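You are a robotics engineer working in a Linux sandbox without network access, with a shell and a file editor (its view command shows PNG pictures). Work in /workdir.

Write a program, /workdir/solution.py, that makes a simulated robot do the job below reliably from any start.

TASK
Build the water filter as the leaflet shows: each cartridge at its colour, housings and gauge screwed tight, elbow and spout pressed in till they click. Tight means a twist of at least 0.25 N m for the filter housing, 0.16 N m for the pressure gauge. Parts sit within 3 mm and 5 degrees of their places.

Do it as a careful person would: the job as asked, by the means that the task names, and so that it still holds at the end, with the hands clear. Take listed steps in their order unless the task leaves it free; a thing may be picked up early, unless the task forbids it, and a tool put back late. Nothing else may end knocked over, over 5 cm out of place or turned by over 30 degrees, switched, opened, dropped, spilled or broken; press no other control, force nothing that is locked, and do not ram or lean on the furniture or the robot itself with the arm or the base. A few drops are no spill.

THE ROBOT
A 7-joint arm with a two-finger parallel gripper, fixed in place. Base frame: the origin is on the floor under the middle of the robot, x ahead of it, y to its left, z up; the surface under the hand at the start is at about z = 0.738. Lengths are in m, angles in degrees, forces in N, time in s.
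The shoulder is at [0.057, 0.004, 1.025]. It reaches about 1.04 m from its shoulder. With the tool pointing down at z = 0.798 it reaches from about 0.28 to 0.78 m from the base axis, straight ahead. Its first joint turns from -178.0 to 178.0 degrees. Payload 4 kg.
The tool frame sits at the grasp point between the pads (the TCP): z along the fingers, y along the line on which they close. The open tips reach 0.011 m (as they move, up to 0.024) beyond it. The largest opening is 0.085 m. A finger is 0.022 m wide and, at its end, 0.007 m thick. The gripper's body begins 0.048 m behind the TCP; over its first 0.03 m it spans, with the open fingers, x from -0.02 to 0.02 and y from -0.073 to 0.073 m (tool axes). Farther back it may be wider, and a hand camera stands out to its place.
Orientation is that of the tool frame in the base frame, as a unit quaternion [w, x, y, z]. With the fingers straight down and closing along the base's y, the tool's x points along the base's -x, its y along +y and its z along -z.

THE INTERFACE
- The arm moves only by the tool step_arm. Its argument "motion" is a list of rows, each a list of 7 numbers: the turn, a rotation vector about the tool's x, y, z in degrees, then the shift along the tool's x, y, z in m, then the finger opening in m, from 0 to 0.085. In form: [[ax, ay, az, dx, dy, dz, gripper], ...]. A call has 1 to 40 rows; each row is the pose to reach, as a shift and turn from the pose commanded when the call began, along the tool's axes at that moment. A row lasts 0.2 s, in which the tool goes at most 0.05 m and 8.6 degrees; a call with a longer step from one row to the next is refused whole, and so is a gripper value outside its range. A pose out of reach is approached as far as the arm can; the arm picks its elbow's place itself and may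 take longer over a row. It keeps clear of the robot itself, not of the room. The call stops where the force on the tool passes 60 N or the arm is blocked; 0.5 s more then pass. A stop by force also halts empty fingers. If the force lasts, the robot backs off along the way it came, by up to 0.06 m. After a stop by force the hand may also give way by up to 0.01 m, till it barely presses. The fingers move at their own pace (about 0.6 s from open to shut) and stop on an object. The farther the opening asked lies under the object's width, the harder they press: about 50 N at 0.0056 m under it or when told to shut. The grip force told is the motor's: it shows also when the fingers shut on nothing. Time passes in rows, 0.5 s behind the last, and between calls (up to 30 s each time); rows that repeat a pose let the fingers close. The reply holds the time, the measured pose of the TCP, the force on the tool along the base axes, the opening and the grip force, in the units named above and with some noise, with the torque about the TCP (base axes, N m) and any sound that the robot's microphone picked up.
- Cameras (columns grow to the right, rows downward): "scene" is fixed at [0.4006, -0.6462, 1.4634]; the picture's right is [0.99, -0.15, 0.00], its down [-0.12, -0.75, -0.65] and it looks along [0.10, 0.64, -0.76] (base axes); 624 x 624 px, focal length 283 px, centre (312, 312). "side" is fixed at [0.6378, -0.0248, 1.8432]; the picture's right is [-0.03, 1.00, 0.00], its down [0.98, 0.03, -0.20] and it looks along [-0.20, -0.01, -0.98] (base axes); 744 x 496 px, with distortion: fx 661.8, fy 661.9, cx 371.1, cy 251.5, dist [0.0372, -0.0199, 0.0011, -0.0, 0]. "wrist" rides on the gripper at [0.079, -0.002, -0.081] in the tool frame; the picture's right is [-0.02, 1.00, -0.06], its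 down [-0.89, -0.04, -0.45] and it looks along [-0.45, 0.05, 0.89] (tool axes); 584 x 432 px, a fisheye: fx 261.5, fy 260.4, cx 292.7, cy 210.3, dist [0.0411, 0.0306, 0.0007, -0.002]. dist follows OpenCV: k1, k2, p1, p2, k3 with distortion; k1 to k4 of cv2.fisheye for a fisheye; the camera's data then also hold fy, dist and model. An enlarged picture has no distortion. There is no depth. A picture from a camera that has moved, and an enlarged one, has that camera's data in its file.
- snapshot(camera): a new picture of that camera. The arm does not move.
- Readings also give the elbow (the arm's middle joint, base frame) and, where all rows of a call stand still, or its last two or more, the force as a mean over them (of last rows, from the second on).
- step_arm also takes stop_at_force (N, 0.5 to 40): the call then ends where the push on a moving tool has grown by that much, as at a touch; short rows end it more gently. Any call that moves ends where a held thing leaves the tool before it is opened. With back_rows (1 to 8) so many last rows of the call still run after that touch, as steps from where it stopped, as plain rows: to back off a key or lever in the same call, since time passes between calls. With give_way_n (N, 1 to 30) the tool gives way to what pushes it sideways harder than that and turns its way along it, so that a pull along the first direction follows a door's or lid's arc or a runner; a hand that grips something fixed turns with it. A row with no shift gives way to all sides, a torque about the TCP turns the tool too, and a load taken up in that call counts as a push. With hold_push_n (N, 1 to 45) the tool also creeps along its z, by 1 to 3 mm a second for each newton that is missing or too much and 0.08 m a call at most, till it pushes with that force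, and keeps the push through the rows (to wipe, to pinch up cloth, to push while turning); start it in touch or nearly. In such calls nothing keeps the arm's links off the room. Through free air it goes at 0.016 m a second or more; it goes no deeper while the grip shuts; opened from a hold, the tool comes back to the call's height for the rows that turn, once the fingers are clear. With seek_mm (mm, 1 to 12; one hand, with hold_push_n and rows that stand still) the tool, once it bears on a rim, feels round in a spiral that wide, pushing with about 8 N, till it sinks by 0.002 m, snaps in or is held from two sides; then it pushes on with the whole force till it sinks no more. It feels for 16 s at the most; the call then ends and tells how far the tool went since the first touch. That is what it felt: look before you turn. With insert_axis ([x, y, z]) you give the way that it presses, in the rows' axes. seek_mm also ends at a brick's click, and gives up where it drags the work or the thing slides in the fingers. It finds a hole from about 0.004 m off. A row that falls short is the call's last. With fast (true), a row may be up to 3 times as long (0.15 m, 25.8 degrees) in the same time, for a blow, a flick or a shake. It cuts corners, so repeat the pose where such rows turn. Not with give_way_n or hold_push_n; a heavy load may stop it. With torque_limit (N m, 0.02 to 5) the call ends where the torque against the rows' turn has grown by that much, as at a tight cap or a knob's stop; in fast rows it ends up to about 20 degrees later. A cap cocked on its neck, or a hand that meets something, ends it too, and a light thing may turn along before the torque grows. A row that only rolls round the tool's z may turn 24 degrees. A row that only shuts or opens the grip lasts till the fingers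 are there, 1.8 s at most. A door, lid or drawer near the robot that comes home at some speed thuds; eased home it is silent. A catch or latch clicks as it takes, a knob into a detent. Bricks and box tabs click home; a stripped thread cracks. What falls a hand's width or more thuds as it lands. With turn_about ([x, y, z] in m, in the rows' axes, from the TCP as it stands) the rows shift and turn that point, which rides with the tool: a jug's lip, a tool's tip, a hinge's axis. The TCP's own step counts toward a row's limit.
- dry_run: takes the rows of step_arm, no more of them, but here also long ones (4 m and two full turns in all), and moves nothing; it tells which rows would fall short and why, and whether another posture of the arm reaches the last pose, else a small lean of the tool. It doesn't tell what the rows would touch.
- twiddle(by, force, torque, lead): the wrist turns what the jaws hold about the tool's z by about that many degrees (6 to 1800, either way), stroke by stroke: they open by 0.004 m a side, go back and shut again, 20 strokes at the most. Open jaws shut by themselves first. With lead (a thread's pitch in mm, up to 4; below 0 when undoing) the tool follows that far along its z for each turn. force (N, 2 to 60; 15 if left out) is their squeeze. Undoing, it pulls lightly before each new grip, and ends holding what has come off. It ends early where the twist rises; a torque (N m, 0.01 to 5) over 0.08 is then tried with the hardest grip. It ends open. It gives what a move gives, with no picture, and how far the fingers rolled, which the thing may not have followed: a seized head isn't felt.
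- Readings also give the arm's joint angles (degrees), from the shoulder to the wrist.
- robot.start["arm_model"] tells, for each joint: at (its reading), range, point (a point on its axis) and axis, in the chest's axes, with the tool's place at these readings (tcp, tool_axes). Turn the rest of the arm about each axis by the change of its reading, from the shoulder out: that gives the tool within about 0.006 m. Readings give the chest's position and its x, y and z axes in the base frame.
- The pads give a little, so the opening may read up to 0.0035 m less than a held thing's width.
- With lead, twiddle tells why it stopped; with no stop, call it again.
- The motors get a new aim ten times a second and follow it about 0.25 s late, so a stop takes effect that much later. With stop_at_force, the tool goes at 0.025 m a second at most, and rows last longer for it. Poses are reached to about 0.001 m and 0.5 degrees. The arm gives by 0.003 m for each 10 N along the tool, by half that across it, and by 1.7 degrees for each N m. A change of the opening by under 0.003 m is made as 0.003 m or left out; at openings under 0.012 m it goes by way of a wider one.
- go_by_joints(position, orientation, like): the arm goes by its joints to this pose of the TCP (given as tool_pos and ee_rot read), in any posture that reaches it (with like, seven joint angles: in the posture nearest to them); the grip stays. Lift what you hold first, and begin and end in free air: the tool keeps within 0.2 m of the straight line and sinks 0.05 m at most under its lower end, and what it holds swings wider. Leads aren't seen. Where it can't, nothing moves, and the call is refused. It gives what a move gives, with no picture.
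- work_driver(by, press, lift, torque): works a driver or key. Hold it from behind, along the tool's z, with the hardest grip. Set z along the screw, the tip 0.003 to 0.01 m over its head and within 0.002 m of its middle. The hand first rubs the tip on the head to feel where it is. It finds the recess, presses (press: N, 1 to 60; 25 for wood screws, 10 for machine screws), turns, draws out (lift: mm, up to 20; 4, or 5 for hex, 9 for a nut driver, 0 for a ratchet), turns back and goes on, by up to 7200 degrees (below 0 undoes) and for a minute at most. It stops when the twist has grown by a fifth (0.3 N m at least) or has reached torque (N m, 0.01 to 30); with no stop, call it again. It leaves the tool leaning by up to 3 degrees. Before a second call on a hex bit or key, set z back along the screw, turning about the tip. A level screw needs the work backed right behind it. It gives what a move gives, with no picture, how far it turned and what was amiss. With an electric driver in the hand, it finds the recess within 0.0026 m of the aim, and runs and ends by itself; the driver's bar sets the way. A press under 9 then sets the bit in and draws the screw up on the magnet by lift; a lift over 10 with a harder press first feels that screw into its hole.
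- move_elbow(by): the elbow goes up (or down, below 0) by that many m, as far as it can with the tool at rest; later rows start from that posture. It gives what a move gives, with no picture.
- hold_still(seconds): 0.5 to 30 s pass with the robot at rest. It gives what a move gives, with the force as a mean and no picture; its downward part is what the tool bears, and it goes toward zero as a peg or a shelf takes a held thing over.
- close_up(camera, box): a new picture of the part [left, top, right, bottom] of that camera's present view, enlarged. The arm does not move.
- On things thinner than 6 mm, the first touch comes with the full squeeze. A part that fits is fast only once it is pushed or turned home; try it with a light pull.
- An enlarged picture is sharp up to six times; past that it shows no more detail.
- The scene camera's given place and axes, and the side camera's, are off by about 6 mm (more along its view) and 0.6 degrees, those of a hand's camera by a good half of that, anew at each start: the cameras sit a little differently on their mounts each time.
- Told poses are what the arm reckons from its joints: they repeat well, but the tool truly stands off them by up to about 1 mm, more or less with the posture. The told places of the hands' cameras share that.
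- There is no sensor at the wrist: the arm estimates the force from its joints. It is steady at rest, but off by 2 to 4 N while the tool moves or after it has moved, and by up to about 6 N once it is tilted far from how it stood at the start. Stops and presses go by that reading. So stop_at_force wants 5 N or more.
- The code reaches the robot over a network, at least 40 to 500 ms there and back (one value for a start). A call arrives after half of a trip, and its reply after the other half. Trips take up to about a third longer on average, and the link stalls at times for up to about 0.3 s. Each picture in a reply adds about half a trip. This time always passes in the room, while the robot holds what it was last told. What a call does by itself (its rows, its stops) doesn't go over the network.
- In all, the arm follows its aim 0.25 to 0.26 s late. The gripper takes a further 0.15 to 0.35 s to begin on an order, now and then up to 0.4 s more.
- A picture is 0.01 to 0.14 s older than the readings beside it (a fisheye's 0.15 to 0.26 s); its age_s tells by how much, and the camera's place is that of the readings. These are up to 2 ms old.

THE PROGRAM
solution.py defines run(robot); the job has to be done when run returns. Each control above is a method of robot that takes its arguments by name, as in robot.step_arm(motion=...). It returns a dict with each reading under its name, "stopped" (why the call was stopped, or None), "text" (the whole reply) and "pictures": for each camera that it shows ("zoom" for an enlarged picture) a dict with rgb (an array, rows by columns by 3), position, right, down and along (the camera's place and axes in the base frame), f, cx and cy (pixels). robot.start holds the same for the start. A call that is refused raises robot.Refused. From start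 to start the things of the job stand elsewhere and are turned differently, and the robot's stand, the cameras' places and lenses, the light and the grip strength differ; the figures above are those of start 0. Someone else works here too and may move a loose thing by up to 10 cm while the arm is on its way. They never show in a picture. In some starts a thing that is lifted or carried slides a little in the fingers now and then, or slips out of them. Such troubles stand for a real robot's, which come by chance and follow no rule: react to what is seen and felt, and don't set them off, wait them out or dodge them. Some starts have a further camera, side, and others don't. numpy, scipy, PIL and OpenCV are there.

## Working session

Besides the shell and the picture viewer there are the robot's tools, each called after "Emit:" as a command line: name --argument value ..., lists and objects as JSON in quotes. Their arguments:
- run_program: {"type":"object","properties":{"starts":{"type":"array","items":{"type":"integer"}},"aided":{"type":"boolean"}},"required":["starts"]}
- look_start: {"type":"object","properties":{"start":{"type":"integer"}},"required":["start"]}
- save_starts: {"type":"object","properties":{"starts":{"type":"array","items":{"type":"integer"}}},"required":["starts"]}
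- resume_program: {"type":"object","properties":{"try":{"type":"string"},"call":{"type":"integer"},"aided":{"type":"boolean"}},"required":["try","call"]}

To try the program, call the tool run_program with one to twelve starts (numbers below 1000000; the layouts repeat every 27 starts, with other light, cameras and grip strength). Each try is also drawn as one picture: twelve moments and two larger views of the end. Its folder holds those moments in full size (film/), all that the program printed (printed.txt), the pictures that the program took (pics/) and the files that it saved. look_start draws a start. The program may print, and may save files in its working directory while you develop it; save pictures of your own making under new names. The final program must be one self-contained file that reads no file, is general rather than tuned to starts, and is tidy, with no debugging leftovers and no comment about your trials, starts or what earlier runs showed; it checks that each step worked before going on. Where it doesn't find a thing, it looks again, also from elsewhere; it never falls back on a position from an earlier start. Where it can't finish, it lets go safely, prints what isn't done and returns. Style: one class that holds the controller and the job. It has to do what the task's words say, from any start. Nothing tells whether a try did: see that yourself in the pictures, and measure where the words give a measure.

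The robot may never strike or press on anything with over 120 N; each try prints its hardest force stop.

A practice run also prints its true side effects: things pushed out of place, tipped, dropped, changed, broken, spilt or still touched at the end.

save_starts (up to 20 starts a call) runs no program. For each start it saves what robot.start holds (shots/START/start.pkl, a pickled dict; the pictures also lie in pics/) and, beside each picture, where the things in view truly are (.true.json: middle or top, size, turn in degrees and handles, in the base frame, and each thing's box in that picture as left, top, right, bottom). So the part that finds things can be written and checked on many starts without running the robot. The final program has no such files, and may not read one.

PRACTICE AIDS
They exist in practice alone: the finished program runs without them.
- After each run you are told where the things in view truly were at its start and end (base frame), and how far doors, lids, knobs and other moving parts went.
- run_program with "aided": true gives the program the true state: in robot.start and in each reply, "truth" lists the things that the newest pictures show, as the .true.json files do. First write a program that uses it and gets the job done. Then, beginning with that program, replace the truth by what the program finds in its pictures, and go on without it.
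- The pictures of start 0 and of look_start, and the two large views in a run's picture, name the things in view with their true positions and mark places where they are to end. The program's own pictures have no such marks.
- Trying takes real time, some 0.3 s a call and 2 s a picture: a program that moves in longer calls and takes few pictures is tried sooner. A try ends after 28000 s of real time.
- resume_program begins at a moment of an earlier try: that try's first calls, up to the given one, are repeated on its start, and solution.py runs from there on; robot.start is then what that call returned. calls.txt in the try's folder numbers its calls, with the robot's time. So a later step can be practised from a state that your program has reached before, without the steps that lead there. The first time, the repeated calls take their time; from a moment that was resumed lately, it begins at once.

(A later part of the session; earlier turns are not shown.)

```bash
cd /workdir && sed -n 1,470p src/d_job.py
```

```text
# ---------------------------------------------------------------------------------------------- the job

# Heights of a part's foot over the table, in nominal mm: where it first comes to rest in its seat, and when home.
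SEATED = {"ring": (34, 34), "cartridge": (34, 34), "housing": (49.7, 37.2), "gauge": (44.3, 39.7),
          "elbow": (37.6, 35.5), "spout": (35.1, 33.1)}
STEMS = {"gauge": 13, "elbow": 15.5, "spout": 18}
TWIST = {"housing": (0.42, 0.58), "gauge": (0.29, 0.44)}  # N m: the least that is accepted, and what is aimed for
SEEN, SURE = 0.4, 0.55  # agreement of outline and picture from which a thing counts as seen, and as beyond doubt


class FilterBuilder:
    """Controls the arm and builds the filter. A step that goes wrong raises RuntimeError and is begun anew."""

    def __init__(self, robot):
        self.robot = robot
        self.reading = robot.start
        self.aim = self.tool
        self.opening = 0.085
        self.sounds = ""
        self.mount = np.eye(4)
        self.lens = make_view(robot.start["pictures"]["wrist"], self.tool, self.gap, self.mount)
        self.camera = inverse(self.tool) @ self.lens.pose
        self.table = 0.738
        self.base = None
        self.things = []
        self.held = None
        self.last_held_at = None
        self.mirages = []
        self.grip_family = None
        self.failed_grips = []
        self.waits = []
        self.surveys = 0
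        self.table_area = None
        self.seats = [Record(kind=kind, at=at, part=None, colour=None) for kind in PARTS
                      for at in ([PORTS[kind]] if kind in PORTS else sorted(BOSSES, key=lambda at: abs(at[0])))]

    # ------------------------------------------------------------------ the arm

    @property
    def tool(self):
        pose = shift(self.reading["tool_pos"])
        pose[:3, :3] = Rotation.from_quat(np.roll(self.reading["ee_rot"], -1)).as_matrix()
        return pose

    @property
    def joints(self):
        return np.array(self.reading["joint angles"])

    @property
    def gap(self):
        return self.reading["finger_gap"]

    def step(self, rows, **options):
        """Runs rows of turn and shift at the present opening; tells whether they were stopped."""
        reply = self.robot.step_arm(motion=[[*map(float, row), float(self.opening)] for row in rows], **options)
        self.note(reply, self.aim @ shift(rows[-1][3:]) @ turn(rows[-1][:3], 1))
        return reply["stopped"] is not None

    def note(self, reply, aim):
        """Takes in a reply, and keeps track of the commanded pose from which the next rows count."""
        self.reading = reply
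        self.aim = self.tool if reply["stopped"] else aim
        self.sounds += str(reply.get("heard") or "")
        if self.held:
            self.last_held_at = np.r_[self.tool[:2, 3], self.table + 0.03]
            if self.gap < 0.4 * self.held.width or "left the tool" in str(reply["stopped"]):
                kind, self.held = self.held.kind, None
                raise RuntimeError(f"the {kind} slipped out of the fingers")

    def pause(self):
        self.note(self.robot.hold_still(seconds=0.5), self.aim)

    def set_fingers(self, opening):
        self.opening = min(opening, 0.085)
        self.step([np.zeros(6)])

    def way_to(self, target):
        step = inverse(self.aim) @ target
        return np.r_[rotation_vector(step), step[:3, 3]]

    def short_of(self, target):
        """How far the tool has yet to go along its axis to a pose."""
        return (inverse(self.tool) @ target)[2, 3]

    def move(self, target, pace=0.02, **options):
        """Goes straight to a pose."""
        way = self.way_to(target)
        count = int(max(norm(way[:3]) / 8, norm(way[3:]) / pace)) + 1
        if self.step(np.linspace(0, way, count + 1)[1:], **options):
            raise RuntimeError(f"a move was stopped: {self.reading['stopped']}")
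        lag = self.way_to(self.tool)
        if norm(self.reading["force"]) < 7 and (norm(lag[:3]) > 0.9 or norm(lag[3:]) > 1.4 * MM):
            self.aim = self.tool

    def align(self, target):
        """Goes straight to a pose and corrects what is left over."""
        for _ in range(3):
            way = self.way_to(target)
            if norm(way[:3]) > 0.2 or norm(way[3:]) > 0.2 * MM:
                self.move(target)

    def feel(self, target, firmly=False):
        """Goes straight to a pose, the last bit slowly; tells whether a touch stopped it.

        The jolt of setting off can pass for a touch, so after a stop right at the beginning it goes on more firmly.
        """
        way, start = self.way_to(target), self.tool[:3, 3]
        length = norm(way[3:])
        left = np.r_[np.arange(0, 6 * MM, MM), np.arange(6 * MM, 0.17, 5 * MM)]
        touched = self.step(np.outer(1 - left[left < length][::-1] / length, way), stop_at_force=11 if firmly else 8)
        early = norm(self.tool[:3, 3] - start) < (5 * MM if length > 0.025 else MM)
        return self.feel(target, True) if touched and early and not firmly else touched

    def swing(self, joints, halvings=4):
        """Goes to a posture by the joints; a refused way is cut in halves, and its smallest pieces go straight."""
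        pose = tool_pose(joints)
        position, orientation = pose[:3, 3].tolist(), np.roll(Rotation.from_matrix(pose[:3, :3]).as_quat(), 1).tolist()
        try:
            self.note(self.robot.go_by_joints(position=position, orientation=orientation, like=joints.tolist()), pose)
        except self.robot.Refused:
            if halvings:
                self.swing(halfway(self.joints, joints), halvings - 1)
                self.swing(joints, halvings - 1)
            else:
                self.move(pose)
        if self.reading["stopped"]:
            raise RuntimeError(f"a move was stopped: {self.reading['stopped']}")

    def obstacles(self, but=None):
        """All known things, leaving out one and, with a ring that lies on it, the rest."""
        support = "rest" if but and self.lies_on_rest(but) else None
        return [thing for thing in (self.base, *self.things) if thing and thing is not but and thing.kind != support]

    def lies_on_rest(self, thing):
        return thing.kind == "ring" and thing.pose[2, 3] > self.table + 0.01

    def hand(self, gap):
        return hand_spheres(gap, self.camera[:3, 3])

    def loaded_hand(self):
        load = [np.pad(apply(self.held.pose, self.held.shape.skin), ((0, 0), (0, 1)))] if self.held else []
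        return np.vstack([self.hand(self.gap), *load])

    def route(self, goal):
        """The postures along a low path that keeps hand and load well clear, or failing that just clear."""
        spheres, ends = self.loaded_hand(), [tool_pose(self.joints), tool_pose(goal)]
        end_room = clearances(spheres, ends, self.obstacles(), self.table).min(0) - 2 * MM
        inmost, outmost = outreach(spheres, ends)

        @lru_cache(maxsize=None)
        def room_and_need(first, last):
            count = int(max(abs(np.subtract(last, first)) * LEVERS) / 4) + 2
            poses = np.array([tool_pose(joints) for joints in np.linspace(first, last, count)])
            near, far = outreach(spheres, poses)
            if near < min(BODY_RADIUS, inmost - 0.03) or far > max(WORK_RADIUS, outmost + 0.03):
                return -np.inf, 0
            need = np.min([room + 0.1 * norm((poses - end)[:, :3, 3]) for room, end in zip(end_room, ends)], axis=0)
            return clearances(spheres, poses, self.obstacles(), self.table).min(0), np.minimum(need, 0.025)

        def is_clear(caution, first, last):
            room, need = room_and_need(tuple(first), tuple(last))
            return np.all(room >= np.minimum(need, caution * need))

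        paths = (find_path(self.joints, goal, partial(is_clear, caution)) for caution in (0.9, 0.5, 0.15))
        legs = next(filter(None, paths), None)
        if legs is None:
            raise RuntimeError("there is no clear path")
        return [joints for leg in legs for joints in hops(*leg)]

    def travel(self, goal):
        """Goes to a posture round all obstacles."""
        for joints in self.route(goal):
            self.swing(joints)

    # ------------------------------------------------------------------ looking

    def picture(self, points=None, of_load=False):
        """A view from where the hand is: all of it, or enlarged round some points."""
        self.pause()
        if points is None:
            reply = self.robot.snapshot(camera="wrist")
        else:
            lens = changed(self.lens, pose=self.tool @ self.camera @ self.mount)
            size, scale = np.array(lens.free.shape[::-1]), pixel_size(lens, points.mean(0))
            pixels = project(lens, points).clip(0, size)
            half = np.clip(max(np.ptp(pixels, axis=0).max() / 2 + 0.02 / scale, 0.055 / scale), 48, 190)
            centre = np.clip((pixels.min(0) + pixels.max(0)) / 2, half, size - half)
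            reply = self.robot.close_up(camera="wrist", box=np.r_[centre - half, centre + half].astype(int).tolist())
        picture, = reply["pictures"].values()
        return make_view(picture, self.tool, self.gap, self.mount, None if of_load else self.held)

    def viewpoint(self, target, bearing, lean, distance, roll=0):
        """The tool's pose that looks at a point past the fingers; the bearing counts from straight outward."""
        sight = turn(Z, heading(target - SHOULDER)) @ turn(turn(Z, bearing)[:3, 1], -lean) @ turn(Z, 180 + roll)
        return shift(target) @ sight @ HAND_DOWN @ shift(-distance * Z) @ turn(Y, 10) @ shift(-self.camera[:3, 3])

    def look_round(self, thing, count=2):
        """Enlarged views of a thing from clearly different sides, where least hides it."""
        target, others, views = middle_of(thing), self.obstacles(but=thing), []
        points = apply(thing.pose, thing.shape.skin)
        options = []
        for bearing, lean, distance in product(range(0, 360, 45), (18, 35, 48), (0.26, 0.36)):
            tool = self.viewpoint(target, bearing, lean, distance)
            joints, cost = easiest_posture([tool])
            if cost < np.inf and clearances(self.loaded_hand(), [tool], [thing, *others], self.table).min() >= ROOMY:
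                eye = apply(tool, self.camera[:3, 3])
                cost += 4 * np.mean(is_hidden(points[::7], eye, others)) + 5 * distance + lean / 60
                options.append((cost, joints, eye))
        while options and len(views) < count:
            _, joints, eye = min(options, key=lambda option: option[0] + abs(option[1] - self.joints).max() / 150)
            if self.attempt(self.travel, joints):
                views.append(self.picture(points))
            options = [option for option in options if angle(option[2] - target, eye - target) > 32]
        if not views:
            raise RuntimeError(f"there is no place to look at the {thing.kind} from")
        return views

    def sweep(self, radius, lean, bearings):
        """Wide views along an arc high over the table.

        After a setback there are also enlarged ones of where a part may have fallen, and after more, of all below.
        """
        views = []
        for bearing in bearings:
            eye = shift((*SHOULDER[:2], self.table + 0.45)) @ turn(Z, bearing) @ shift(radius * X)
            joints, cost = easiest_posture([eye @ turn(Y, -lean) @ turn(X, 180) @ shift(-self.camera[:3, 3])])
            if cost < np.inf:
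                self.travel(joints)
                views.append(self.picture())
                below = eye[:3, 3] - 0.42 * Z
                if self.failed_grips and self.last_held_at is not None and norm(self.last_held_at - below) < 0.3:
                    views.append(self.picture(self.last_held_at + 0.17 * CIRCLE))
                elif len(self.failed_grips) > 1:
                    views.append(self.picture(below + 0.17 * CIRCLE))
        return views

    def find_base(self, offset=0):
        """Finds the base, looking from further places if need be; gives the views."""
        views = []
        for radius, bearings in ((0.55, (40, 5, -30)), (0.66, (-20, 20, 60)), (0.47, (60, 20, -20))):
            views += self.sweep(radius, 15, np.add(bearings, offset))
            chart = make_map(views, (0.1, -0.6), (1.0, 0.8), 0.006)
            models = [self.base] if self.base else [make_thing("base", shift(self.table * Z), scale)
                                                    for scale in (0.92, 0.95, 0.98, 1.01, 1.04, 1.07)]
            fits = [fit(views, guess, (10, 10, 8, 0.3, 0.3, 5), (12, 8, 6, 4, 3, 2), calibrate=not self.base)
                    for model in models for guess in propose(chart, model, 2)]
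            best = max(fits, key=lambda base: base.score, default=None)
            if best and best.score > 0.5:
                self.base = best
                return views
        raise RuntimeError("the base isn't in sight")

    def calibrate(self, views):
        """Measures the kit's scale, the table's height and the camera's seat on the empty base."""
        self.base = fit(views, self.base, (10, 10, 10, 0.1, 0.1, 3), (12, 8, 6, 4, 2, 1.5, 1), calibrate=True)
        self.table = self.base.pose[2, 3]
        self.mount = self.mount @ self.base.mount
        for view in views:
            view.pose = view.pose @ self.base.mount

    def study_base(self, wide_views):
        """Calibrates on close views of the base and reads the colour of each cartridge's place."""
        views = []
        for stand in ((0, 28, 0.42, 0), (70, 30, 0.3, -20), (0, 5, 0.28, -100), (0, 12, 0.36, 150), (-70, 30, 0.3, 30)):
            tool = self.viewpoint(middle_of(self.base), *stand)
            joints, cost = easiest_posture([tool])
            if cost < np.inf and clearances(self.hand(self.gap), [tool], self.obstacles(), self.table).min() >= ROOMY:
                self.travel(joints)
                views.append(self.picture(apply(self.base.pose, self.base.shape.cloud)))
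        self.calibrate(views + wide_views)
        for seat in self.open_seats("cartridge"):
            label = box((-10, 0, 10), (-2, 2), (0,)) + LABELS[BOSSES.index(seat.at)]
            seat.colour = colour_at(views, apply(self.base.pose, label * MM * self.base.scale))

    def survey(self):
        """Looks over the whole table, from other places each time, and finds all that is on it."""
        self.set_fingers(0.085)
        offset = (0, 8, -8, 4, -4)[self.surveys % 5]
        self.surveys += 1
        views = self.find_base(offset)
        bearing = heading(middle_of(self.base) - SHOULDER) + offset
        views += self.sweep(0.70, 22, bearing + np.array([-45, -25, -5, 15, 35]))
        views += self.sweep(0.45, 12, bearing + np.array([40, 10, -20, -50]))
        if self.table_area is None:
            self.calibrate(views)
            self.take_stock(views, ("leaflet",))
            self.study_base(views)
        self.take_stock(views, ("leaflet", "block", "housing", "cartridge", "ring", "elbow", "spout", "gauge"))

    def depth_in_area(self, point):
        """How far a point lies inside the piece of the table that the kit was laid out on."""
        if self.table_area is None:
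            return 0
        return cv2.pointPolygonTest(self.table_area, tuple(map(float, point[:2])), True)

    def take_stock(self, views, kinds):
        """Finds, of each kind, as many things as aren't mounted yet."""
        charts = {cell: make_map(views, (0.05, -0.7), (1.15, 0.95), cell) for cell in (0.003, 0.006)}
        known, self.things = self.things, self.things_of("rest")
        for kind in kinds:
            count = len(self.open_seats(kind)) if kind in PARTS else 1
            if count:
                chart = charts[0.006 if kind == "leaflet" else 0.003]
                self.things += self.find(kind, count, chart, self.obstacles(), known)
            if kind == "ring":
                self.note_layout()
        for cartridge in self.things_of("cartridge"):
            cartridge.colour = colour_of(best_views(views, cartridge, self.obstacles(but=cartridge), 3), cartridge)

    def note_layout(self):
        """The seal rest lies under the row of rings, and between the things that are clearly seen there is table."""
        spots = np.array([middle_of(ring) for ring in self.things if self.lies_on_rest(ring)])
        if len(spots) == PARTS["ring"] and not self.things_of("rest"):
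            along = np.linalg.svd(spots - spots.mean(0))[2][0]
            pose = shift((*spots.mean(0)[:2], self.table)) @ turn(Z, heading(along))
            self.things.append(make_thing("rest", pose, self.base.scale))
        if self.table_area is None:
            seen = [self.base, *(thing for thing in self.things if thing.score > SEEN)]
            corners = np.vstack([apply(thing.pose, thing.shape.cloud) for thing in seen])
            self.table_area = cv2.convexHull(corners[:, :2].astype(np.float32))

    @property
    def next_kind(self):
        return next((seat.kind for seat in self.seats if seat.part is None), None)

    def things_of(self, kind):
        return [thing for thing in self.things if thing.kind == kind]

    def open_seats(self, kind):
        return [seat for seat in self.seats if seat.kind == kind and seat.part is None]

    def spot_on(self, holder, at, height):
        """The upright pose at nominal coordinates on the base or the block."""
        return holder.pose @ shift(np.array([*at, height]) * MM * holder.scale)

    def usual_guesses(self, kind, chart, others):
        """Where a thing of this kind may be: on the table or the rest, in a hole of the block or in its seat."""
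        scale, count = self.base.scale, 8 if chart.size.max() > 200 else 3
        floors = (0, REST_TOP) if kind == "ring" else (0,)
        lying = [guess for attitude, floor in product(attitudes(kind), floors)
                 for guess in propose(chart, resting(kind, attitude, self.table + floor * MM, scale), count, others)]
        holes = [self.spot_on(block, at, BLOCK_TOP - STEMS[kind])
                 for block in self.things_of("block") for at in BLOCK_HOLES if kind in STEMS]
        if kind == self.next_kind:
            holes += [self.spot_on(self.base, seat.at, z) for seat in self.open_seats(kind) for z in set(SEATED[kind])]
        low, high = chart.low, chart.low + chart.size * chart.cell
        tilt = {"ring": 8, "spout": 3}.get(kind, 1.5)
        return lying + [changed(make_thing(kind, hole @ turn(Z, yaw) @ turn(X, 3 * (kind == "spout")), scale),
                                slack=(3, 3, 2, tilt, tilt, 10), hint=0.4 if kind == "gauge" else 0.6)
                        for hole in holes if np.all((low < hole[:2, 3]) & (hole[:2, 3] < high))
                        for yaw in range(0, 360, 360 if kind in ROUND else 15)]

    def odd_guesses(self, kind, views, others, spot, reach):
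        """Where round a spot a thing may be that has fallen onto or against another."""
        chart = make_map(views, spot - reach - 0.08, spot + reach + 0.08, 0.002 if reach < 0.25 else 0.003)
        scale, guesses = self.base.scale, []
        models = [resting(kind, attitude, self.table + floor * MM * scale, scale)
                  for attitude, floor in product(odd_attitudes(kind), (0, REST_TOP, PLATE_TOP, PORT_TOP))]
        for guess in sorted((guess for model in models for guess in propose(chart, model, 6, others)),
                            key=lambda guess: 0.1 * norm(middle_of(guess) - spot) / reach - guess.hint):
            neighbours = sum(norm(middle_of(guess) - middle_of(other)) < reach / 7 for other in guesses)
            if len(guesses) < 40 and neighbours < 4:
                guesses.append(guess)
        guesses += [make_thing(kind, self.spot_on(self.base, seat.at, 45) @ turn(axis, 20), scale)
                    for seat in self.open_seats(kind) for axis in CIRCLE[::8]]
        return [changed(guess, slack=(5, 5, 8, 10, 10, 10)) for guess in guesses]

    def find(self, kind, count, chart, others, known, near=None):
        """The most credible things of a kind on a map; odd poses count only where they fit clearly better."""
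        def best_of(guesses, others):
            for guess, (mirage_kind, place) in product(guesses, self.mirages):
                guess.hint *= 0.5 if mirage_kind == kind and norm(middle_of(guess) - place) < 0.02 else 1
            guesses = [changed(guess, hint=guess.hint * min(1, 1.3 + 3 * self.depth_in_area(middle_of(guess))))
                       for guess in guesses if self.depth_in_area(middle_of(guess)) > -0.3
                       and (near is None or norm(middle_of(guess) - near) < 0.04)]
            filled = [seat for seat in self.seats if seat.kind == kind and seat.part is not None]
            return [thing for thing in settle(chart.views, guesses, others)
                    if all(self.offset_from(seat, thing).aside > 12 for seat in filled)]

        again = [changed(thing) for thing in known if thing.kind == kind]
        found = best_of(again + self.usual_guesses(kind, chart, others), others)[:count]
        limit = 0.72 if kind == "ring" else SURE
        sure = [thing for thing in found if thing.score > limit]
        spot, reach = (self.last_held_at, 0.08 + 0.08 * len(self.failed_grips)) if near is None else (near, 0.04)
        if len(sure) == count or kind != self.next_kind or spot is None:
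            return found
        doubtful = [thing for thing in found if thing.score <= limit]
        odd = best_of(self.odd_guesses(kind, chart.views, others + sure, spot, reach), others + sure)
        rivals = sorted(doubtful + [changed(thing, score=thing.score - 0.08) for thing in odd],
                        key=lambda thing: doubt(thing) / (1 + norm(middle_of(thing) - spot)))
        return distinct(sure + rivals)[:count]

    def examine(self, part):
        """Measures a part anew from two sides."""
        views, middle = self.look_round(part), middle_of(part)
        chart = make_map(views, middle - 0.12, middle + 0.12, 0.002)
        found = self.find(part.kind, 1, chart, self.obstacles(but=part), [part], middle)
        if not found or found[0].score < SEEN:
            self.mirages.append((part.kind, middle))
            raise RuntimeError(f"the {part.kind} isn't where it was seen")
        part.pose, part.score, part.colour = found[0].pose, found[0].score, colour_of(views, found[0])
        if part.kind == "cartridge" and part.pose[2, 2] < 0.2 and part.pose[:3, 2] @ (middle - SHOULDER) > 0:
            part.pose = part.pose @ shift(2 * part.shape.middle) @ turn(Y, 180)

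    def glance(self, thing, slack, reaches=(5, 3, 2, 1.5), least=SEEN):
        """Fits a thing to one view from where the hand is, and takes over the pose if it fits well enough."""
        corners = apply(thing.pose, thing.shape.cloud)
        fitted = fit([self.picture(corners)], thing, slack, reaches, self.obstacles(but=thing))
        if fitted.score > least:
            thing.pose, thing.score = fitted.pose, fitted.score
        drift = norm(apply(fitted.pose, thing.shape.cloud) - corners).max()
        return Record(seen=fitted.score > least, in_view=fitted.points_in_view > 80,
                      unmoved=fitted.score > 0.33 and drift < 3 * MM)

    def glance_at_base(self):
        return self.glance(self.base, (4, 4, 0.7, 0.1, 0.1, 2), (10, 7, 5, 3, 2, 1.5, 1), SURE)

    def check_base(self):
        """Corrects the base's pose, from other places if it doesn't show well from here."""
        base = self.glance_at_base()
        if base.in_view and not base.seen:
            self.find_base()

    def base_has_moved(self):
        """Corrects the base's pose; tells whether its place is in view without it."""
        base = self.glance_at_base()
        return base.in_view and not (base.seen or base.unmoved)

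    def load(self):
        """The held part, posed in the room."""
        return changed(self.held, pose=self.tool @ self.held.pose)

    def measure_load(self):
        """Sees how the held part sits between the fingers, where it may have slid or swivelled.

        One view tells little about depth, so a small shift along the line of sight is hardly believed.
        """
        load, pads = self.load(), self.tool @ shift((tip_reach(self.gap) - 0.009) * Z)
        views, others = [self.picture(apply(load.pose, load.shape.skin), of_load=True)], self.obstacles()
        axis = X if load.kind == "ring" else Y

        def slip(thing):
            return inverse(pads) @ thing.pose @ inverse(load.pose) @ pads

        def merit(thing):
            return thing.score - 0.004 * (norm(slip(thing)[:3, 3]) / MM + norm(rotation_vector(slip(thing))))

        def loose_fits(guesses, reaches):
            fits = [fit(views, guess, (4, 0.7, 4, 1 + 7 * axis[0], 8, 5), reaches, others, pads) for guess in guesses]
            return sorted(fits, key=merit, reverse=True)

        best = fit(views, load, (0.8, 0.7, 0.7, 0.8, 2, 3), (4, 3, 2, 1.5, 1), others, pads)
        if best.score < 0.75:
            guesses = [changed(load, pose=pads @ turn(axis, swivel) @ shift(slide * MM) @ inverse(pads) @ load.pose)
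                       for slide, swivel in product(box((-12, -5, 0, 5, 12), [0], (0, 10)), (0, -10, 10, -25, 25))]
            slid = loose_fits(loose_fits(guesses, (7, 5, 3, 2))[:8], (4, 3, 2, 1.5, 1))[0]
            way, sight = pads[:3, :3] @ slip(slid)[:3, 3], unit((pads - views[0].pose)[:3, 3])
            if merit(slid) > best.score + 0.1:
                best = changed(slid, pose=shift(-0.7 * (norm(way) < 7 * MM) * (way @ sight) * sight) @ slid.pose)
        if best.score > 0.3:
            self.held.pose = inverse(self.tool) @ best.pose

    # ------------------------------------------------------------------ choosing grips and places

    def free_spots(self):
        """A few places on the table with much room round them."""
        grid = box(np.arange(0.2, 0.8, 0.02), np.arange(-0.6, 0.8, 0.02), [self.table + 0.015])
        spots = np.array([spot for spot in grid if self.depth_in_area(spot) > 0.04])
```

```bash
cd /workdir && sed -n 470,1000p src/d_job.py
```

```text
        spots = np.array([spot for spot in grid if self.depth_in_area(spot) > 0.04])
        room = np.min([distance_to(thing, spots) for thing in self.obstacles()], axis=0)
        merit = np.minimum(room, 0.13) - 0.3 * abs(norm((spots - SHOULDER)[:, :2]) - 0.58)
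        chosen = []
        for index in np.argsort(-merit):
            if all(norm(spots[index] - other) > 0.12 for other, _ in chosen) and len(chosen) < 3:
                chosen.append((spots[index], room[index]))
        return chosen

    def seat_berth(self, seat):
        """A berth says where a part is put down, how high a rim stands there, and from how high it is lowered.

        Elbow and spout are let go a little early, lest they click before they are turned the right way.
        """
        rim = self.spot_on(self.base, seat.at, PORT_TOP)[2, 3]
        foot = SEATED[seat.kind][0] + 4 * (seat.kind not in ROUND)
        above = SEATED["cartridge"][0] + 115 if seat.kind == "housing" else PORT_TOP + 28
        return Record(pose=self.spot_on(self.base, seat.at, foot), rim=rim, cost=0, seat=seat,
                      hover=self.spot_on(self.base, seat.at, above)[2, 3])

    def side_berths(self, part):
        """Places where a part can wait for a better grip; they cost more with every wait, most where it was before."""
        berths = []
        for block, at in product(self.things_of("block"), BLOCK_HOLES if part.kind in STEMS else ()):
            mouth = self.spot_on(block, at, BLOCK_TOP)[:3, 3]
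            if all(distance_to(other, mouth + 0.015 * Z) > 0.03 for other in self.obstacles(but=block)):
                berths.append(Record(pose=self.spot_on(block, at, BLOCK_TOP - STEMS[part.kind]), rim=mouth[2],
                                     hover=mouth[2] + 0.028, cost=5, seat=None))
        for (spot, room), attitude in product(self.free_spots(), attitudes(part.kind)):
            upright = attitude[2, 2] > 0.9
            if room > part.shape.radius + 0.005 and attitude[2, 2] > -0.9 and not (upright and part.kind in STEMS):
                for yaw in (0,) if upright else range(-90, 91, 30):
                    inward = turn(Z, heading(SHOULDER - spot) + yaw - heading(attitude[:, 2]))
                    lying = resting(part.kind, inward @ attitude, self.table, part.scale)
                    pose = shift((spot - middle_of(lying)) * (1, 1, 0)) @ lying.pose
                    effort = 0 if upright else abs(yaw) / 180 + regrip_strain(changed(lying, pose=pose))
                    berths.append(Record(pose=pose, rim=self.table, hover=pose[2, 3] + 0.03, seat=None,
                                         cost=8 - 3 * attitude[2, 2] + effort))
        for berth, pose in product(berths, self.waits):
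            alike = norm((berth.pose - pose)[:3, 3]) < 0.06 and angle(berth.pose[:3, 2], pose[:3, 2]) < 20
            berth.cost += 1 + 3 * alike
        return berths

    def tool_at(self, berth, part, local, width, bearing):
        """The tool's poses over a berth and in it, where the part sinks until it or the fingers come to rest.

        The bearing is that of the part in the berth or, if the part is round, that of the fingers.
        """
        tool = berth.pose @ turn(Z, bearing - heading(local[:, 1]) * (part.kind in ROUND)) @ local
        short = max(0, berth.rim + 1.2 * MM - apply(tool, pad_points(width))[:, 2].min())
        return shift((berth.hover - berth.pose[2, 3]) * Z) @ tool, shift(short * Z) @ tool

    def plan_put(self, part, local, width, berths, limit=np.inf):
        """The cheapest way, under a limit, to put down a part on which the tool has the pose `local`."""
        best, spheres = Record(cost=limit), self.hand(width + 0.01)
        for berth, bearing in product(berths, range(0, 360, 15)):
            spin, upright = abs(wrap(bearing)) * (part.kind not in ROUND), berth.pose[2, 2] > 0.9
            if berth.cost >= best.cost or spin > upright * (90 if part.kind == "spout" else 180):
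                continue
            over, tool = self.tool_at(berth, part, local, width, bearing)
            poses = [over, (over + tool) / 2, tool, tool @ shift(-STAND_OFF * Z)]
            cost = berth.cost + slant(tool) + spin / 150
            if tool[2, 2] < 0.1 and abs(tool[2, 1]) < 0.2 + 0.3 * bool(berth.seat) and cost < best.cost:
                joints, effort = easiest_posture(poses)
                if cost + effort < best.cost:
                    cost += effort + crowding(spheres, poses, self.obstacles(but=part), self.table)
                    best = Record(cost=cost, berth=berth, bearing=bearing, joints=joints) if cost < best.cost else best
        return best

    def plan_take(self, part, grip):
        """Adds to a grip the tool's pose, the opening, the posture to come from and the cost."""
        grip.tool = part.pose @ grip.local
        felt = 3 * MM if part.kind == "ring" else 0
        way_in = [grip.tool @ shift(-back * Z) for back in (STAND_OFF, 0.025, 0.012, felt)]
        grip.joints, effort = easiest_posture([way_in[0], grip.tool, shift(0.03 * Z) @ grip.tool])
        grip.cost += effort + 1.5 * self.failed_grips.count(grip.family)
        if grip.cost < np.inf:
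            others, spares = self.obstacles(but=part), [(0.007, 0.7)] + [(0.014, 0)] * (part.kind != "ring")
            cost, grip.opening = min((crowding(self.hand(grip.width + spare), way_in, others, self.table) + extra,
                                      grip.width + spare) for spare, extra in spares)
            grip.cost += cost + slant(grip.tool) + 3.5 * hides_own_foot(part, apply(grip.local, self.camera[:3, 3]))
            own = clearances(self.hand(grip.width + 3 * MM), way_in, [part], 0).min()
            if part.kind != "ring" and own < -0.5 * MM:
                grip.cost = np.inf
        return grip

    def plan_transfer(self, part, berths):
        """The cheapest grip by which a part can be both taken and put down in one of the berths."""
        best, tried = Record(cost=np.inf), set()
        for grip in sorted((self.plan_take(part, grip) for grip in grips_on(part, self.table)), key=lambda g: g.cost):
            family = grip.family if part.kind in ROUND else id(grip)
            if grip.cost < best.cost and family not in tried:
                tried.add(family)
                grip.cost += self.plan_put(part, grip.local, grip.width, berths, best.cost).cost
                best = grip if grip.cost < best.cost else best
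        return best

    def plan_twist(self, part, turns):
        """The grip from above that turns a seated part farthest toward one of the turns (degrees, upward axis)."""
        options = []
        for grip in grips_on(part, self.table):
            from_above = angle(grip.local[:3, 2], -Z) < (1 if part.kind in ROUND else 31)
            if from_above and self.plan_take(part, grip).cost < np.inf:
                for wanted in turns:
                    angles = np.linspace(0, wanted, int(abs(wanted) / 10) + 2)
                    poses = [part.pose @ turn(Z, degrees) @ shift(-4 * MM * Z) @ grip.local for degrees in angles]
                    room = clearances(self.hand(grip.opening), poses, self.obstacles(but=part), self.table).min(0)
                    count = min(len(follow(grip.joints, poses)), np.argmin(np.r_[room, 0] > MM))
                    if count > 1:
                        reached = angles[count - 1]
                        effort = strain(follow(grip.joints, poses[:count])[-1])
                        options.append(changed(grip, turn=reached, cost=grip.cost + effort + abs(wanted - reached) / 10
                                               + 3 * (reached != wanted) + abs(wanted) / 180))
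        if not options:
            raise RuntimeError(f"there is no room to turn the {part.kind}")
        return min(options, key=lambda option: option.cost)

    def escapes(self, part):
        """For each level direction in which a part can slide, the length that gives it most room, and a cost."""
        skin, others, shifts = apply(part.pose, part.shape.skin[::3]), self.obstacles(but=part), []
        column = np.vstack([skin, skin + 0.06 * Z, skin + 0.12 * Z])

        def room(points):
            return min(0.07, *(distance_to(other, points).min() for other in others))

        for way in CIRCLE[::2]:
            options = []
            for length in np.arange(0.015, 0.155, 0.015):
                if room(skin + length * way) < min(0, room(skin)) - 3 * MM:
                    break
                end = middle_of(part) + length * way
                outside = max(0, -self.depth_in_area(end), norm((end - SHOULDER)[:2]) - 0.67)
                options.append((10 * length + 150 * outside - 100 * room(column + length * way), length))
            shifts += [(*option, way) for option in sorted(options)[:1]]
        return sorted(shifts, key=lambda option: option[0])

    def plan_push(self, part):
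        """The cheapest stroke of the shut finger tips that pushes a part into the open."""
        best, spheres, others = Record(cost=np.inf), self.hand(0), self.obstacles(but=part)
        skin, middle = apply(part.pose, part.shape.skin), middle_of(part)
        leans = [turn(axis, lean) for lean in (0, 25, 45) for axis in (CIRCLE[::6] if lean else [X])]
        hands = [lean @ turn(Z, roll) @ HAND_DOWN @ shift(-tip_reach(0) * Z)
                 for lean in leans for roll in (0, 90, 180, 270)]
        heights = (0, max(middle[2] - 6 * MM, self.table + 1.5 * MM)), (1.5, skin[:, 2].max() - 4 * MM)
        for (cost, length, way), (extra, height), hand in product(self.escapes(part), heights, hands):
            tips = np.r_[middle[:2], height] + (((skin - middle) @ way).min() - 0.017) * way
            start = shift(tips) @ turn(Z, heading(way)) @ hand
            start[2, 3] += height - apply(start, pad_points(0))[:, 2].min()
            cost += extra + slant(start)
            if cost < best.cost:
                stroke = [shift(far * way) @ start for far in np.linspace(0, length + 0.008, 6)]
                poses = [start @ shift(-STAND_OFF * Z), *stroke]
                joints, effort = easiest_posture(poses)
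                if effort < np.inf and (crowding(spheres, poses[:2], [part], self.table)
                                        + crowding(spheres, poses, others, self.table)) < 1.5:
                    best = Record(cost=cost, joints=joints, start=start, end=poses[-1], shift=length * way)
        return best

    # ------------------------------------------------------------------ handling

    def reach_for(self, part, grip):
        """Brings the open fingers round a part, checking on the way that it is still there.

        A ring is so thin that the tips are left pressing lightly on what it lies on.
        """
        self.grip_family = grip.family
        self.set_fingers(max(grip.opening, 0.03))
        self.travel(grip.joints)
        before = part.pose
        if not self.glance(part, (2, 2, 0.5, 0.3, 0.3, 2)).seen:
            raise RuntimeError(f"the {part.kind} has moved")
        if part.kind in ROUND:
            part.pose = part.pose @ turn(Z, -rotation_vector(inverse(before) @ part.pose)[2])
        tool = part.pose @ grip.local
        self.opening = grip.opening
        self.move(tool @ shift(-(STAND_OFF - 5 * MM) * Z))
        touched = self.feel(tool @ shift(2.2 * MM * (part.kind == "ring") * Z))
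        if self.short_of(tool) > 2.5 * MM:
            self.move(tool @ shift(-STAND_OFF * Z), pace=0.01)
            raise RuntimeError(f"the fingers met something on their way to the {part.kind}")
        if touched:
            self.move(tool @ shift((MM * (2 if part.kind == "ring" else -0.7) - self.short_of(tool)) * Z))

    def shut_on(self, part, grip):
        self.set_fingers(0)
        if not grip.width * 0.75 - 2 * MM < self.gap < grip.width + 4 * MM:
            raise RuntimeError(f"the fingers missed the {part.kind}")

    def take(self, part, grip):
        self.reach_for(part, grip)
        self.shut_on(part, grip)
        self.things = [thing for thing in self.things if thing is not part]
        self.held = changed(part, pose=inverse(grip.local), width=grip.width)
        self.move(shift(0.035 * Z) @ self.tool, pace=0.008)
        self.measure_load()

    def release(self, part=None):
        """Stops pushing, opens the fingers a little and draws them back."""
        self.held = None
        if norm(self.way_to(self.tool)[3:]) > 2 * MM:
            self.move(self.tool)
        self.set_fingers(max(self.gap + 0.01, 0.014))
        if part and part.kind == "elbow" and part.pose[2, 2] > 0.9:
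            self.let_down(part)
        self.move(self.aim @ shift(-STAND_OFF * Z), pace=0.01)

    def let_down(self, elbow):
        """Lowers the opened hand as far as there is room, since the elbow may hang on a finger by its barb."""
        for depth in (13, 10, 7, 4):
            poses = [shift(-depth * MM * Z) @ self.aim @ shift(-back * Z) for back in np.linspace(0, STAND_OFF, 4)]
            room = clearances(self.hand(self.gap), poses, self.obstacles(but=elbow), self.table).min()
            if room > 0.3 * MM and len(follow(self.joints, poses)) == len(poses):
                self.feel(poses[0])
                return

    def hover(self, berths):
        """Carries the held part over the best berth until it and the base are seen to be as planned."""
        looked = False
        for _ in range(5):
            plan = self.plan_put(self.held, inverse(self.held.pose), self.held.width, berths())
            if plan.cost == np.inf:
                break
            self.travel(plan.joints)
            seat = plan.berth.seat
            if seat and self.base_has_moved() and not looked:
                looked = self.find_base()
                continue
            self.measure_load()
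            berth = self.seat_berth(seat) if seat else plan.berth
            over, tool = self.tool_at(berth, self.held, inverse(self.held.pose), self.held.width, plan.bearing)
            if norm(self.way_to(over)[:3]) < 6 and norm(self.way_to(over)[3:]) < 0.012:
                self.align(over)
                return berth, tool
        raise RuntimeError(f"the {self.held.kind} can't be put down as it is held")

    def lower(self, berth, tool):
        """Lowers the held part into a berth, dabbing round in rings where it catches; tells whether it went in.

        Where the fingers let a stem in by a few mm only, it counts as in from half of that, or once it has sunk
        clearly below the level at which the other dabs ended.
        """
        over, levels = self.aim, []
        depth = berth.rim + MM - (tool @ self.held.pose)[2, 3]
        allowed = np.clip(depth / 2, 1.7 * MM, 4 * MM) if self.held.kind in STEMS else 4 * MM
        inner = [0 * Z, 1.5 * CIRCLE[::8]]
        for offset in MM * np.vstack([*inner, 3 * CIRCLE[::4], *inner, 4.5 * CIRCLE[::3]]):
            if levels:
                self.move(shift(offset + (levels[-1] + 3 * MM) * Z) @ tool)
            self.feel(shift(offset - 2 * MM * Z) @ tool)
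            levels.append(self.tool[2, 3] - tool[2, 3])
            sunk = levels[-1] < min(4 * MM, np.median(levels) - 2.5 * MM)
            if levels[-1] < allowed or sunk or berth.rim == self.table:
                self.move(shift(offset + (levels[-1] + 0.4 * MM) * Z) @ tool)
                return True
        self.move(over)
        return False

    def put(self, berths):
        """Puts the held part down in the best of the berths and lets go; gives the part as it is then."""
        for _ in range(2):
            berth, tool = self.hover(berths)
            if self.lower(berth, tool):
                break
            self.find_base()
        else:
            raise RuntimeError(f"the {self.held.kind} doesn't go in")
        part = self.load()
        part.pose[2, 3] = berth.pose[2, 3]
        self.things.append(part)
        self.waits = [] if berth.seat else [*self.waits, berth.pose]
        self.release(part)
        seen = part.kind in ("cartridge", *TWIST) and self.glance(part, (1.5, 1.5, 1, 1.5, 1.5, 15), least=SURE).seen
        if not (seen and berth.seat and self.sits_in(berth.seat, part)):
            self.examine(part)
        return part

    def offset_from(self, seat, part):
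        """How far a part is from home: sideways and upward (mm), and its lean and turn (degrees)."""
        local = inverse(self.spot_on(self.base, seat.at, SEATED[seat.kind][1])) @ part.pose
        return Record(aside=norm(local[:2, 3]) / MM, above=local[2, 3] / MM, lean=angle(local[:3, 2], Z),
                      turn=heading(local[:, 0]) * (part.kind not in ROUND))

    def sits_in(self, seat, part):
        off, (first, home) = self.offset_from(seat, part), SEATED[seat.kind]
        if first == home:
            return off.aside < 4.5 and off.above < 4 and off.lean < 7
        return off.aside < 8 and off.above < first - home + 6 and off.lean < 20

    def thumb_on(self, ring, seat):
        """Wipes the high side of a ring that has caught on its boss off the rim, with the shut finger tips."""
        outward = -unit(ring.pose[:3, 2] * (1, 1, 0))
        tips = self.spot_on(self.base, seat.at, PORT_TOP)[:3, 3] + 0.021 * ring.scale * outward
        tools = [shift(tips + tip_reach(0) * Z) @ turn(Z, heading(outward) + roll) @ HAND_DOWN for roll in (90, -90)]
        (joints, cost), tool = min(((easiest_posture([shift(0.025 * Z) @ tool, tool]), tool) for tool in tools),
                                   key=lambda option: option[0][1])
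        if cost == np.inf:
            raise RuntimeError("the ring is out of reach")
        self.set_fingers(0)
        self.travel(joints)
        self.feel(shift(-1.5 * MM * Z) @ tool)
        self.move(shift(0.012 * outward - 1.5 * MM * Z) @ tool, pace=1.5 * MM)
        self.feel(shift(0.012 * outward - 0.011 * Z) @ tool)
        self.move(shift(0.016 * outward + 0.04 * Z) @ tool, pace=0.01)
        ring.pose = self.seat_berth(seat).pose
        self.examine(ring)

    def push_clear(self, part):
        """Pushes a part that the fingers can't get round away from what stands beside it."""
        stroke = self.plan_push(part) if part.score > SURE else None
        if stroke is None or stroke.cost == np.inf:
            raise RuntimeError(f"the {part.kind} can't be gripped where it lies")
        self.set_fingers(0)
        self.travel(stroke.joints)
        if self.feel(stroke.start):
            raise RuntimeError(f"the fingers met something on their way to the {part.kind}")
        self.feel(stroke.end)
        part.pose = shift(stroke.shift + (self.tool - stroke.end)[:3, 3]) @ part.pose
        self.move(shift(-4 * MM * unit(stroke.shift)) @ self.aim @ shift(-STAND_OFF * Z), pace=0.01)
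        self.examine(part)

    def roll(self, degrees, pace, **options):
        """Rolls the tool about its axis; tells whether that was stopped."""
        count = min(40, int(abs(degrees) / pace) + 1)
        return self.step(np.linspace(0, (0, 0, degrees, 0, 0, 0), count + 1)[1:], **options)

    def tighten(self, twist):
        """Turns on in small steps, for as long as the twist, measured at rest, is under the one asked for."""
        for _ in range(10):
            self.roll(1.5, 1)
            if self.reading["torque"][2] > twist:
                return

    def base_turned_along(self, part):
        """Whether the base is seen to have turned about a part that is screwed into it."""
        views, axis = [self.picture(apply(self.base.pose, self.base.shape.cloud))], shift(part.pose[:3, 3])
        guesses = [changed(self.base, pose=axis @ turn(Z, -degrees) @ inverse(axis) @ self.base.pose)
                   for degrees in range(0, 45, 4)]
        fits = [fit(views, guess, (2, 2, 0.7, 0.1, 0.1, 2), (7, 5, 3, 2, 1.5), self.things) for guess in guesses]
        best = max(fits, key=lambda base: base.score)
        return best.score > SURE and heading((inverse(self.base.pose) @ best.pose)[:, 0]) < -3

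    def screw(self, part):
        """Screws a seated part down, stroke by stroke, until the twist that letting go takes away is enough.

        The base stands loose, but it takes more than the twist asked for to turn it on the table.
        """
        grip = self.plan_twist(part, [-220])
        self.reach_for(part, grip)
        start, turned, (enough, aimed) = self.aim, 0, TWIST[part.kind]
        while turned < 2000:
            self.shut_on(part, grip)
            stopped = self.roll(-grip.turn, 8, hold_push_n=5, torque_limit=aimed)
            if stopped:
                self.tighten(aimed)
            loaded = self.reading["torque"][2]
            rolled = (heading((inverse(start) @ self.tool)[:, 0]) + 10) % 360 - 10
            height = self.tool[2, 3] - start[2, 3]
            self.set_fingers(grip.width + 0.008)
            twist = loaded - self.reading["torque"][2]
            if stopped and twist > enough:
                print(f"The {part.kind} is tight at {twist:.2f} N m.")
                self.release()
                return
            aimed = TWIST[part.kind][1] + stopped * max(0, self.reading["torque"][2])
            turned += max(rolled, 30)
            self.roll(-rolled, 23)
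            self.align(shift(height * Z) @ start)
            if stopped and self.base_turned_along(part):
                print(f"The {part.kind} is so tight that the base turns along.")
                self.release()
                return
        raise RuntimeError(f"the {part.kind} doesn't get tight")

    def orient(self, part, seat):
        """Turns a seated part the right way, measuring it anew after every larger turn, and ends holding it."""
        for _ in range(6):
            self.check_base()
            off = self.offset_from(seat, part).turn
            grip = self.plan_twist(part, [-off, 360 * np.sign(off) - off] if part.kind == "elbow" else [-off])
            self.reach_for(part, grip)
            self.shut_on(part, grip)
            height = (self.offset_from(seat, part).above + 1) * MM
            upright = self.spot_on(self.base, seat.at, SEATED[seat.kind][1]) @ shift(height * Z)
            for degrees in np.linspace(off, off + grip.turn, int(abs(grip.turn) / 30) + 2)[1:]:
                self.move(upright @ turn(Z, degrees) @ grip.local)
            if abs(off) < 6 and abs(off + grip.turn) < 1:
                return
            part.pose = upright @ turn(Z, off + grip.turn)
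            self.release()
            self.examine(part)
        raise RuntimeError(f"the {part.kind} can't be turned the right way")

    def press(self, part, seat):
        """Presses a seated part straight down, ever harder, until it clicks."""
        self.orient(part, seat)
        self.pause()
        idle = np.array(self.reading["force"])
        for _ in range(30):
            push = self.reading["force"] - idle
            if "snap" in self.sounds or norm(self.reading["force"]) > 54:
                break
            way = MM * np.r_[np.clip(0.1 * push[:2], -1, 1), -2 if push[2] < 40 else -1.2]
            if self.step([np.r_[0, 0, 0, way @ self.aim[:3, :3]]]):
                break
        self.release()
        if "snap" not in self.sounds:
            raise RuntimeError(f"the {part.kind} didn't click")
        print(f"The {part.kind} clicked.")

    # ------------------------------------------------------------------ the steps

    def seat_for(self, part):
        """The open seat that a part sits in, or else the next one that it belongs in."""
        seats = self.open_seats(part.kind)
        if part.kind == "cartridge":
            return min(seats, key=lambda seat: norm(seat.colour - part.colour))
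        return next((seat for seat in seats if self.offset_from(seat, part).aside < 30), seats[0])

    def rank(self, part):
        """Parts that lie on the base come first, being in the others' way; then those that are easiest to get at."""
        on_base = distance_to(self.base, (*middle_of(part)[:2], self.table + 0.02)) < 0
        cost = 0 if on_base else self.plan_transfer(part, [self.seat_berth(self.seat_for(part))]).cost
        return part.score < SEEN, cost

    def mount_next(self, kind):
        """Takes a part to its seat, by way of other places if it needs another grip, and makes it fast."""
        parts = self.things_of(kind)
        if not parts:
            raise RuntimeError(f"no {kind} is in sight")
        part = parts[0] if len(parts) == 1 else min(parts, key=self.rank)
        self.examine(part)
        seat, earlier_loss = self.seat_for(part), self.last_held_at

        def berths():
            return [self.seat_berth(seat), *self.side_berths(part)]

        for _ in range(7):
            if self.sits_in(seat, part):
                break
            if kind == "ring" and self.offset_from(seat, part).aside < 6:
                self.thumb_on(part, seat)
                continue
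            grip = self.plan_transfer(part, berths())
            if grip.cost == np.inf:
                self.push_clear(part)
                continue
            self.take(part, grip)
            part = self.put(berths)
        else:
            raise RuntimeError(f"the {kind} doesn't stay in its seat")
        if kind in TWIST:
            self.screw(part)
        elif kind in PORTS and "snap" not in self.sounds:
            self.press(part, seat)
        self.confirm(part, seat)
        self.last_held_at = earlier_loss

    def confirm(self, part, seat):
        """Checks that a part is home, and from then on counts it as a piece of the base."""
        if part.kind not in ("ring", "cartridge"):
            part.pose = self.spot_on(self.base, seat.at, SEATED[seat.kind][1])
            self.examine(part)
            self.check_base()
            off = self.offset_from(seat, part)
            if max(off.aside, abs(off.above)) > 3 or max(off.lean, abs(off.turn)) > 5:
                raise RuntimeError(f"the {part.kind} isn't home")
        seat.part = inverse(self.base.pose) @ part.pose
        self.things = [thing for thing in self.things if thing is not part]
        size = MM * self.base.scale
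        mounted = [(None, apply(seat.part, corners * size) / size)
                   for seat in self.seats if seat.part is not None for _, corners in SHAPES[seat.kind]]
        self.base.shape = make_shape(SHAPES["base"] + mounted, self.base.scale)

    def attempt(self, action, *arguments):
        """Runs an action; tells whether it went through."""
        try:
            action(*arguments)
        except (RuntimeError, self.robot.Refused) as trouble:
            print(f"Setback: {trouble}")
            return False
        return True

    def lay_aside(self):
        """Lays the held part on a free piece of the table, however it is held."""
        spot = self.free_spots()[0][0]
        over = shift(spot + 0.16 * Z) @ turn(Z, heading(spot - SHOULDER)) @ turn(X, 180)
        joints, cost = easiest_posture([over])
        if cost < np.inf:
            self.attempt(self.travel, joints)
        self.feel(shift(-0.165 * Z) @ self.aim)
        self.release()

    def let_go(self):
        """Leaves the hand empty and above things; a part that it carries is first set down."""
        self.attempt(self.pause)
        if self.held:
            self.attempt(self.put, lambda: self.side_berths(self.held))
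        if self.held:
            self.attempt(self.lay_aside)
        if self.held or clearances(self.hand(self.gap), [self.tool], self.obstacles(), self.table).min() < 0.012:
            self.release()
        if self.tool[2, 3] < self.table + 0.22:
            self.travel(raised(self.joints, 0.1))

    def go_home(self):
        """Takes the hand high over the table, with the elbow up."""
        home = shift((0.42, 0, self.table + 0.41))
        if self.base:
            self.travel(easiest_posture([home @ turn(X, 180)])[0])
        else:
            self.move(shift(home[:3, 3] - self.tool[:3, 3]) @ self.tool, pace=0.04)
            self.swing(easiest_posture([home @ turn(X, 180)])[0])

    def build(self):
        self.attempt(self.go_home)
        going_well = False
        for kind in PARTS:
            self.sounds = ""
            while self.open_seats(kind) and len(self.failed_grips) < 6:
                going_well = (going_well or self.attempt(self.survey)) and self.attempt(self.mount_next, kind)
                self.failed_grips = [] if going_well else [*self.failed_grips, self.grip_family]
                self.grip_family = None
                if not going_well:
                    self.attempt(self.let_go)
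        self.attempt(self.go_home)
        missing = [seat.kind for seat in self.seats if seat.part is None]
        print(f"Not done: {', '.join(missing)}" if missing else "The filter is built.")


def run(robot):
    FilterBuilder(robot).build()
```

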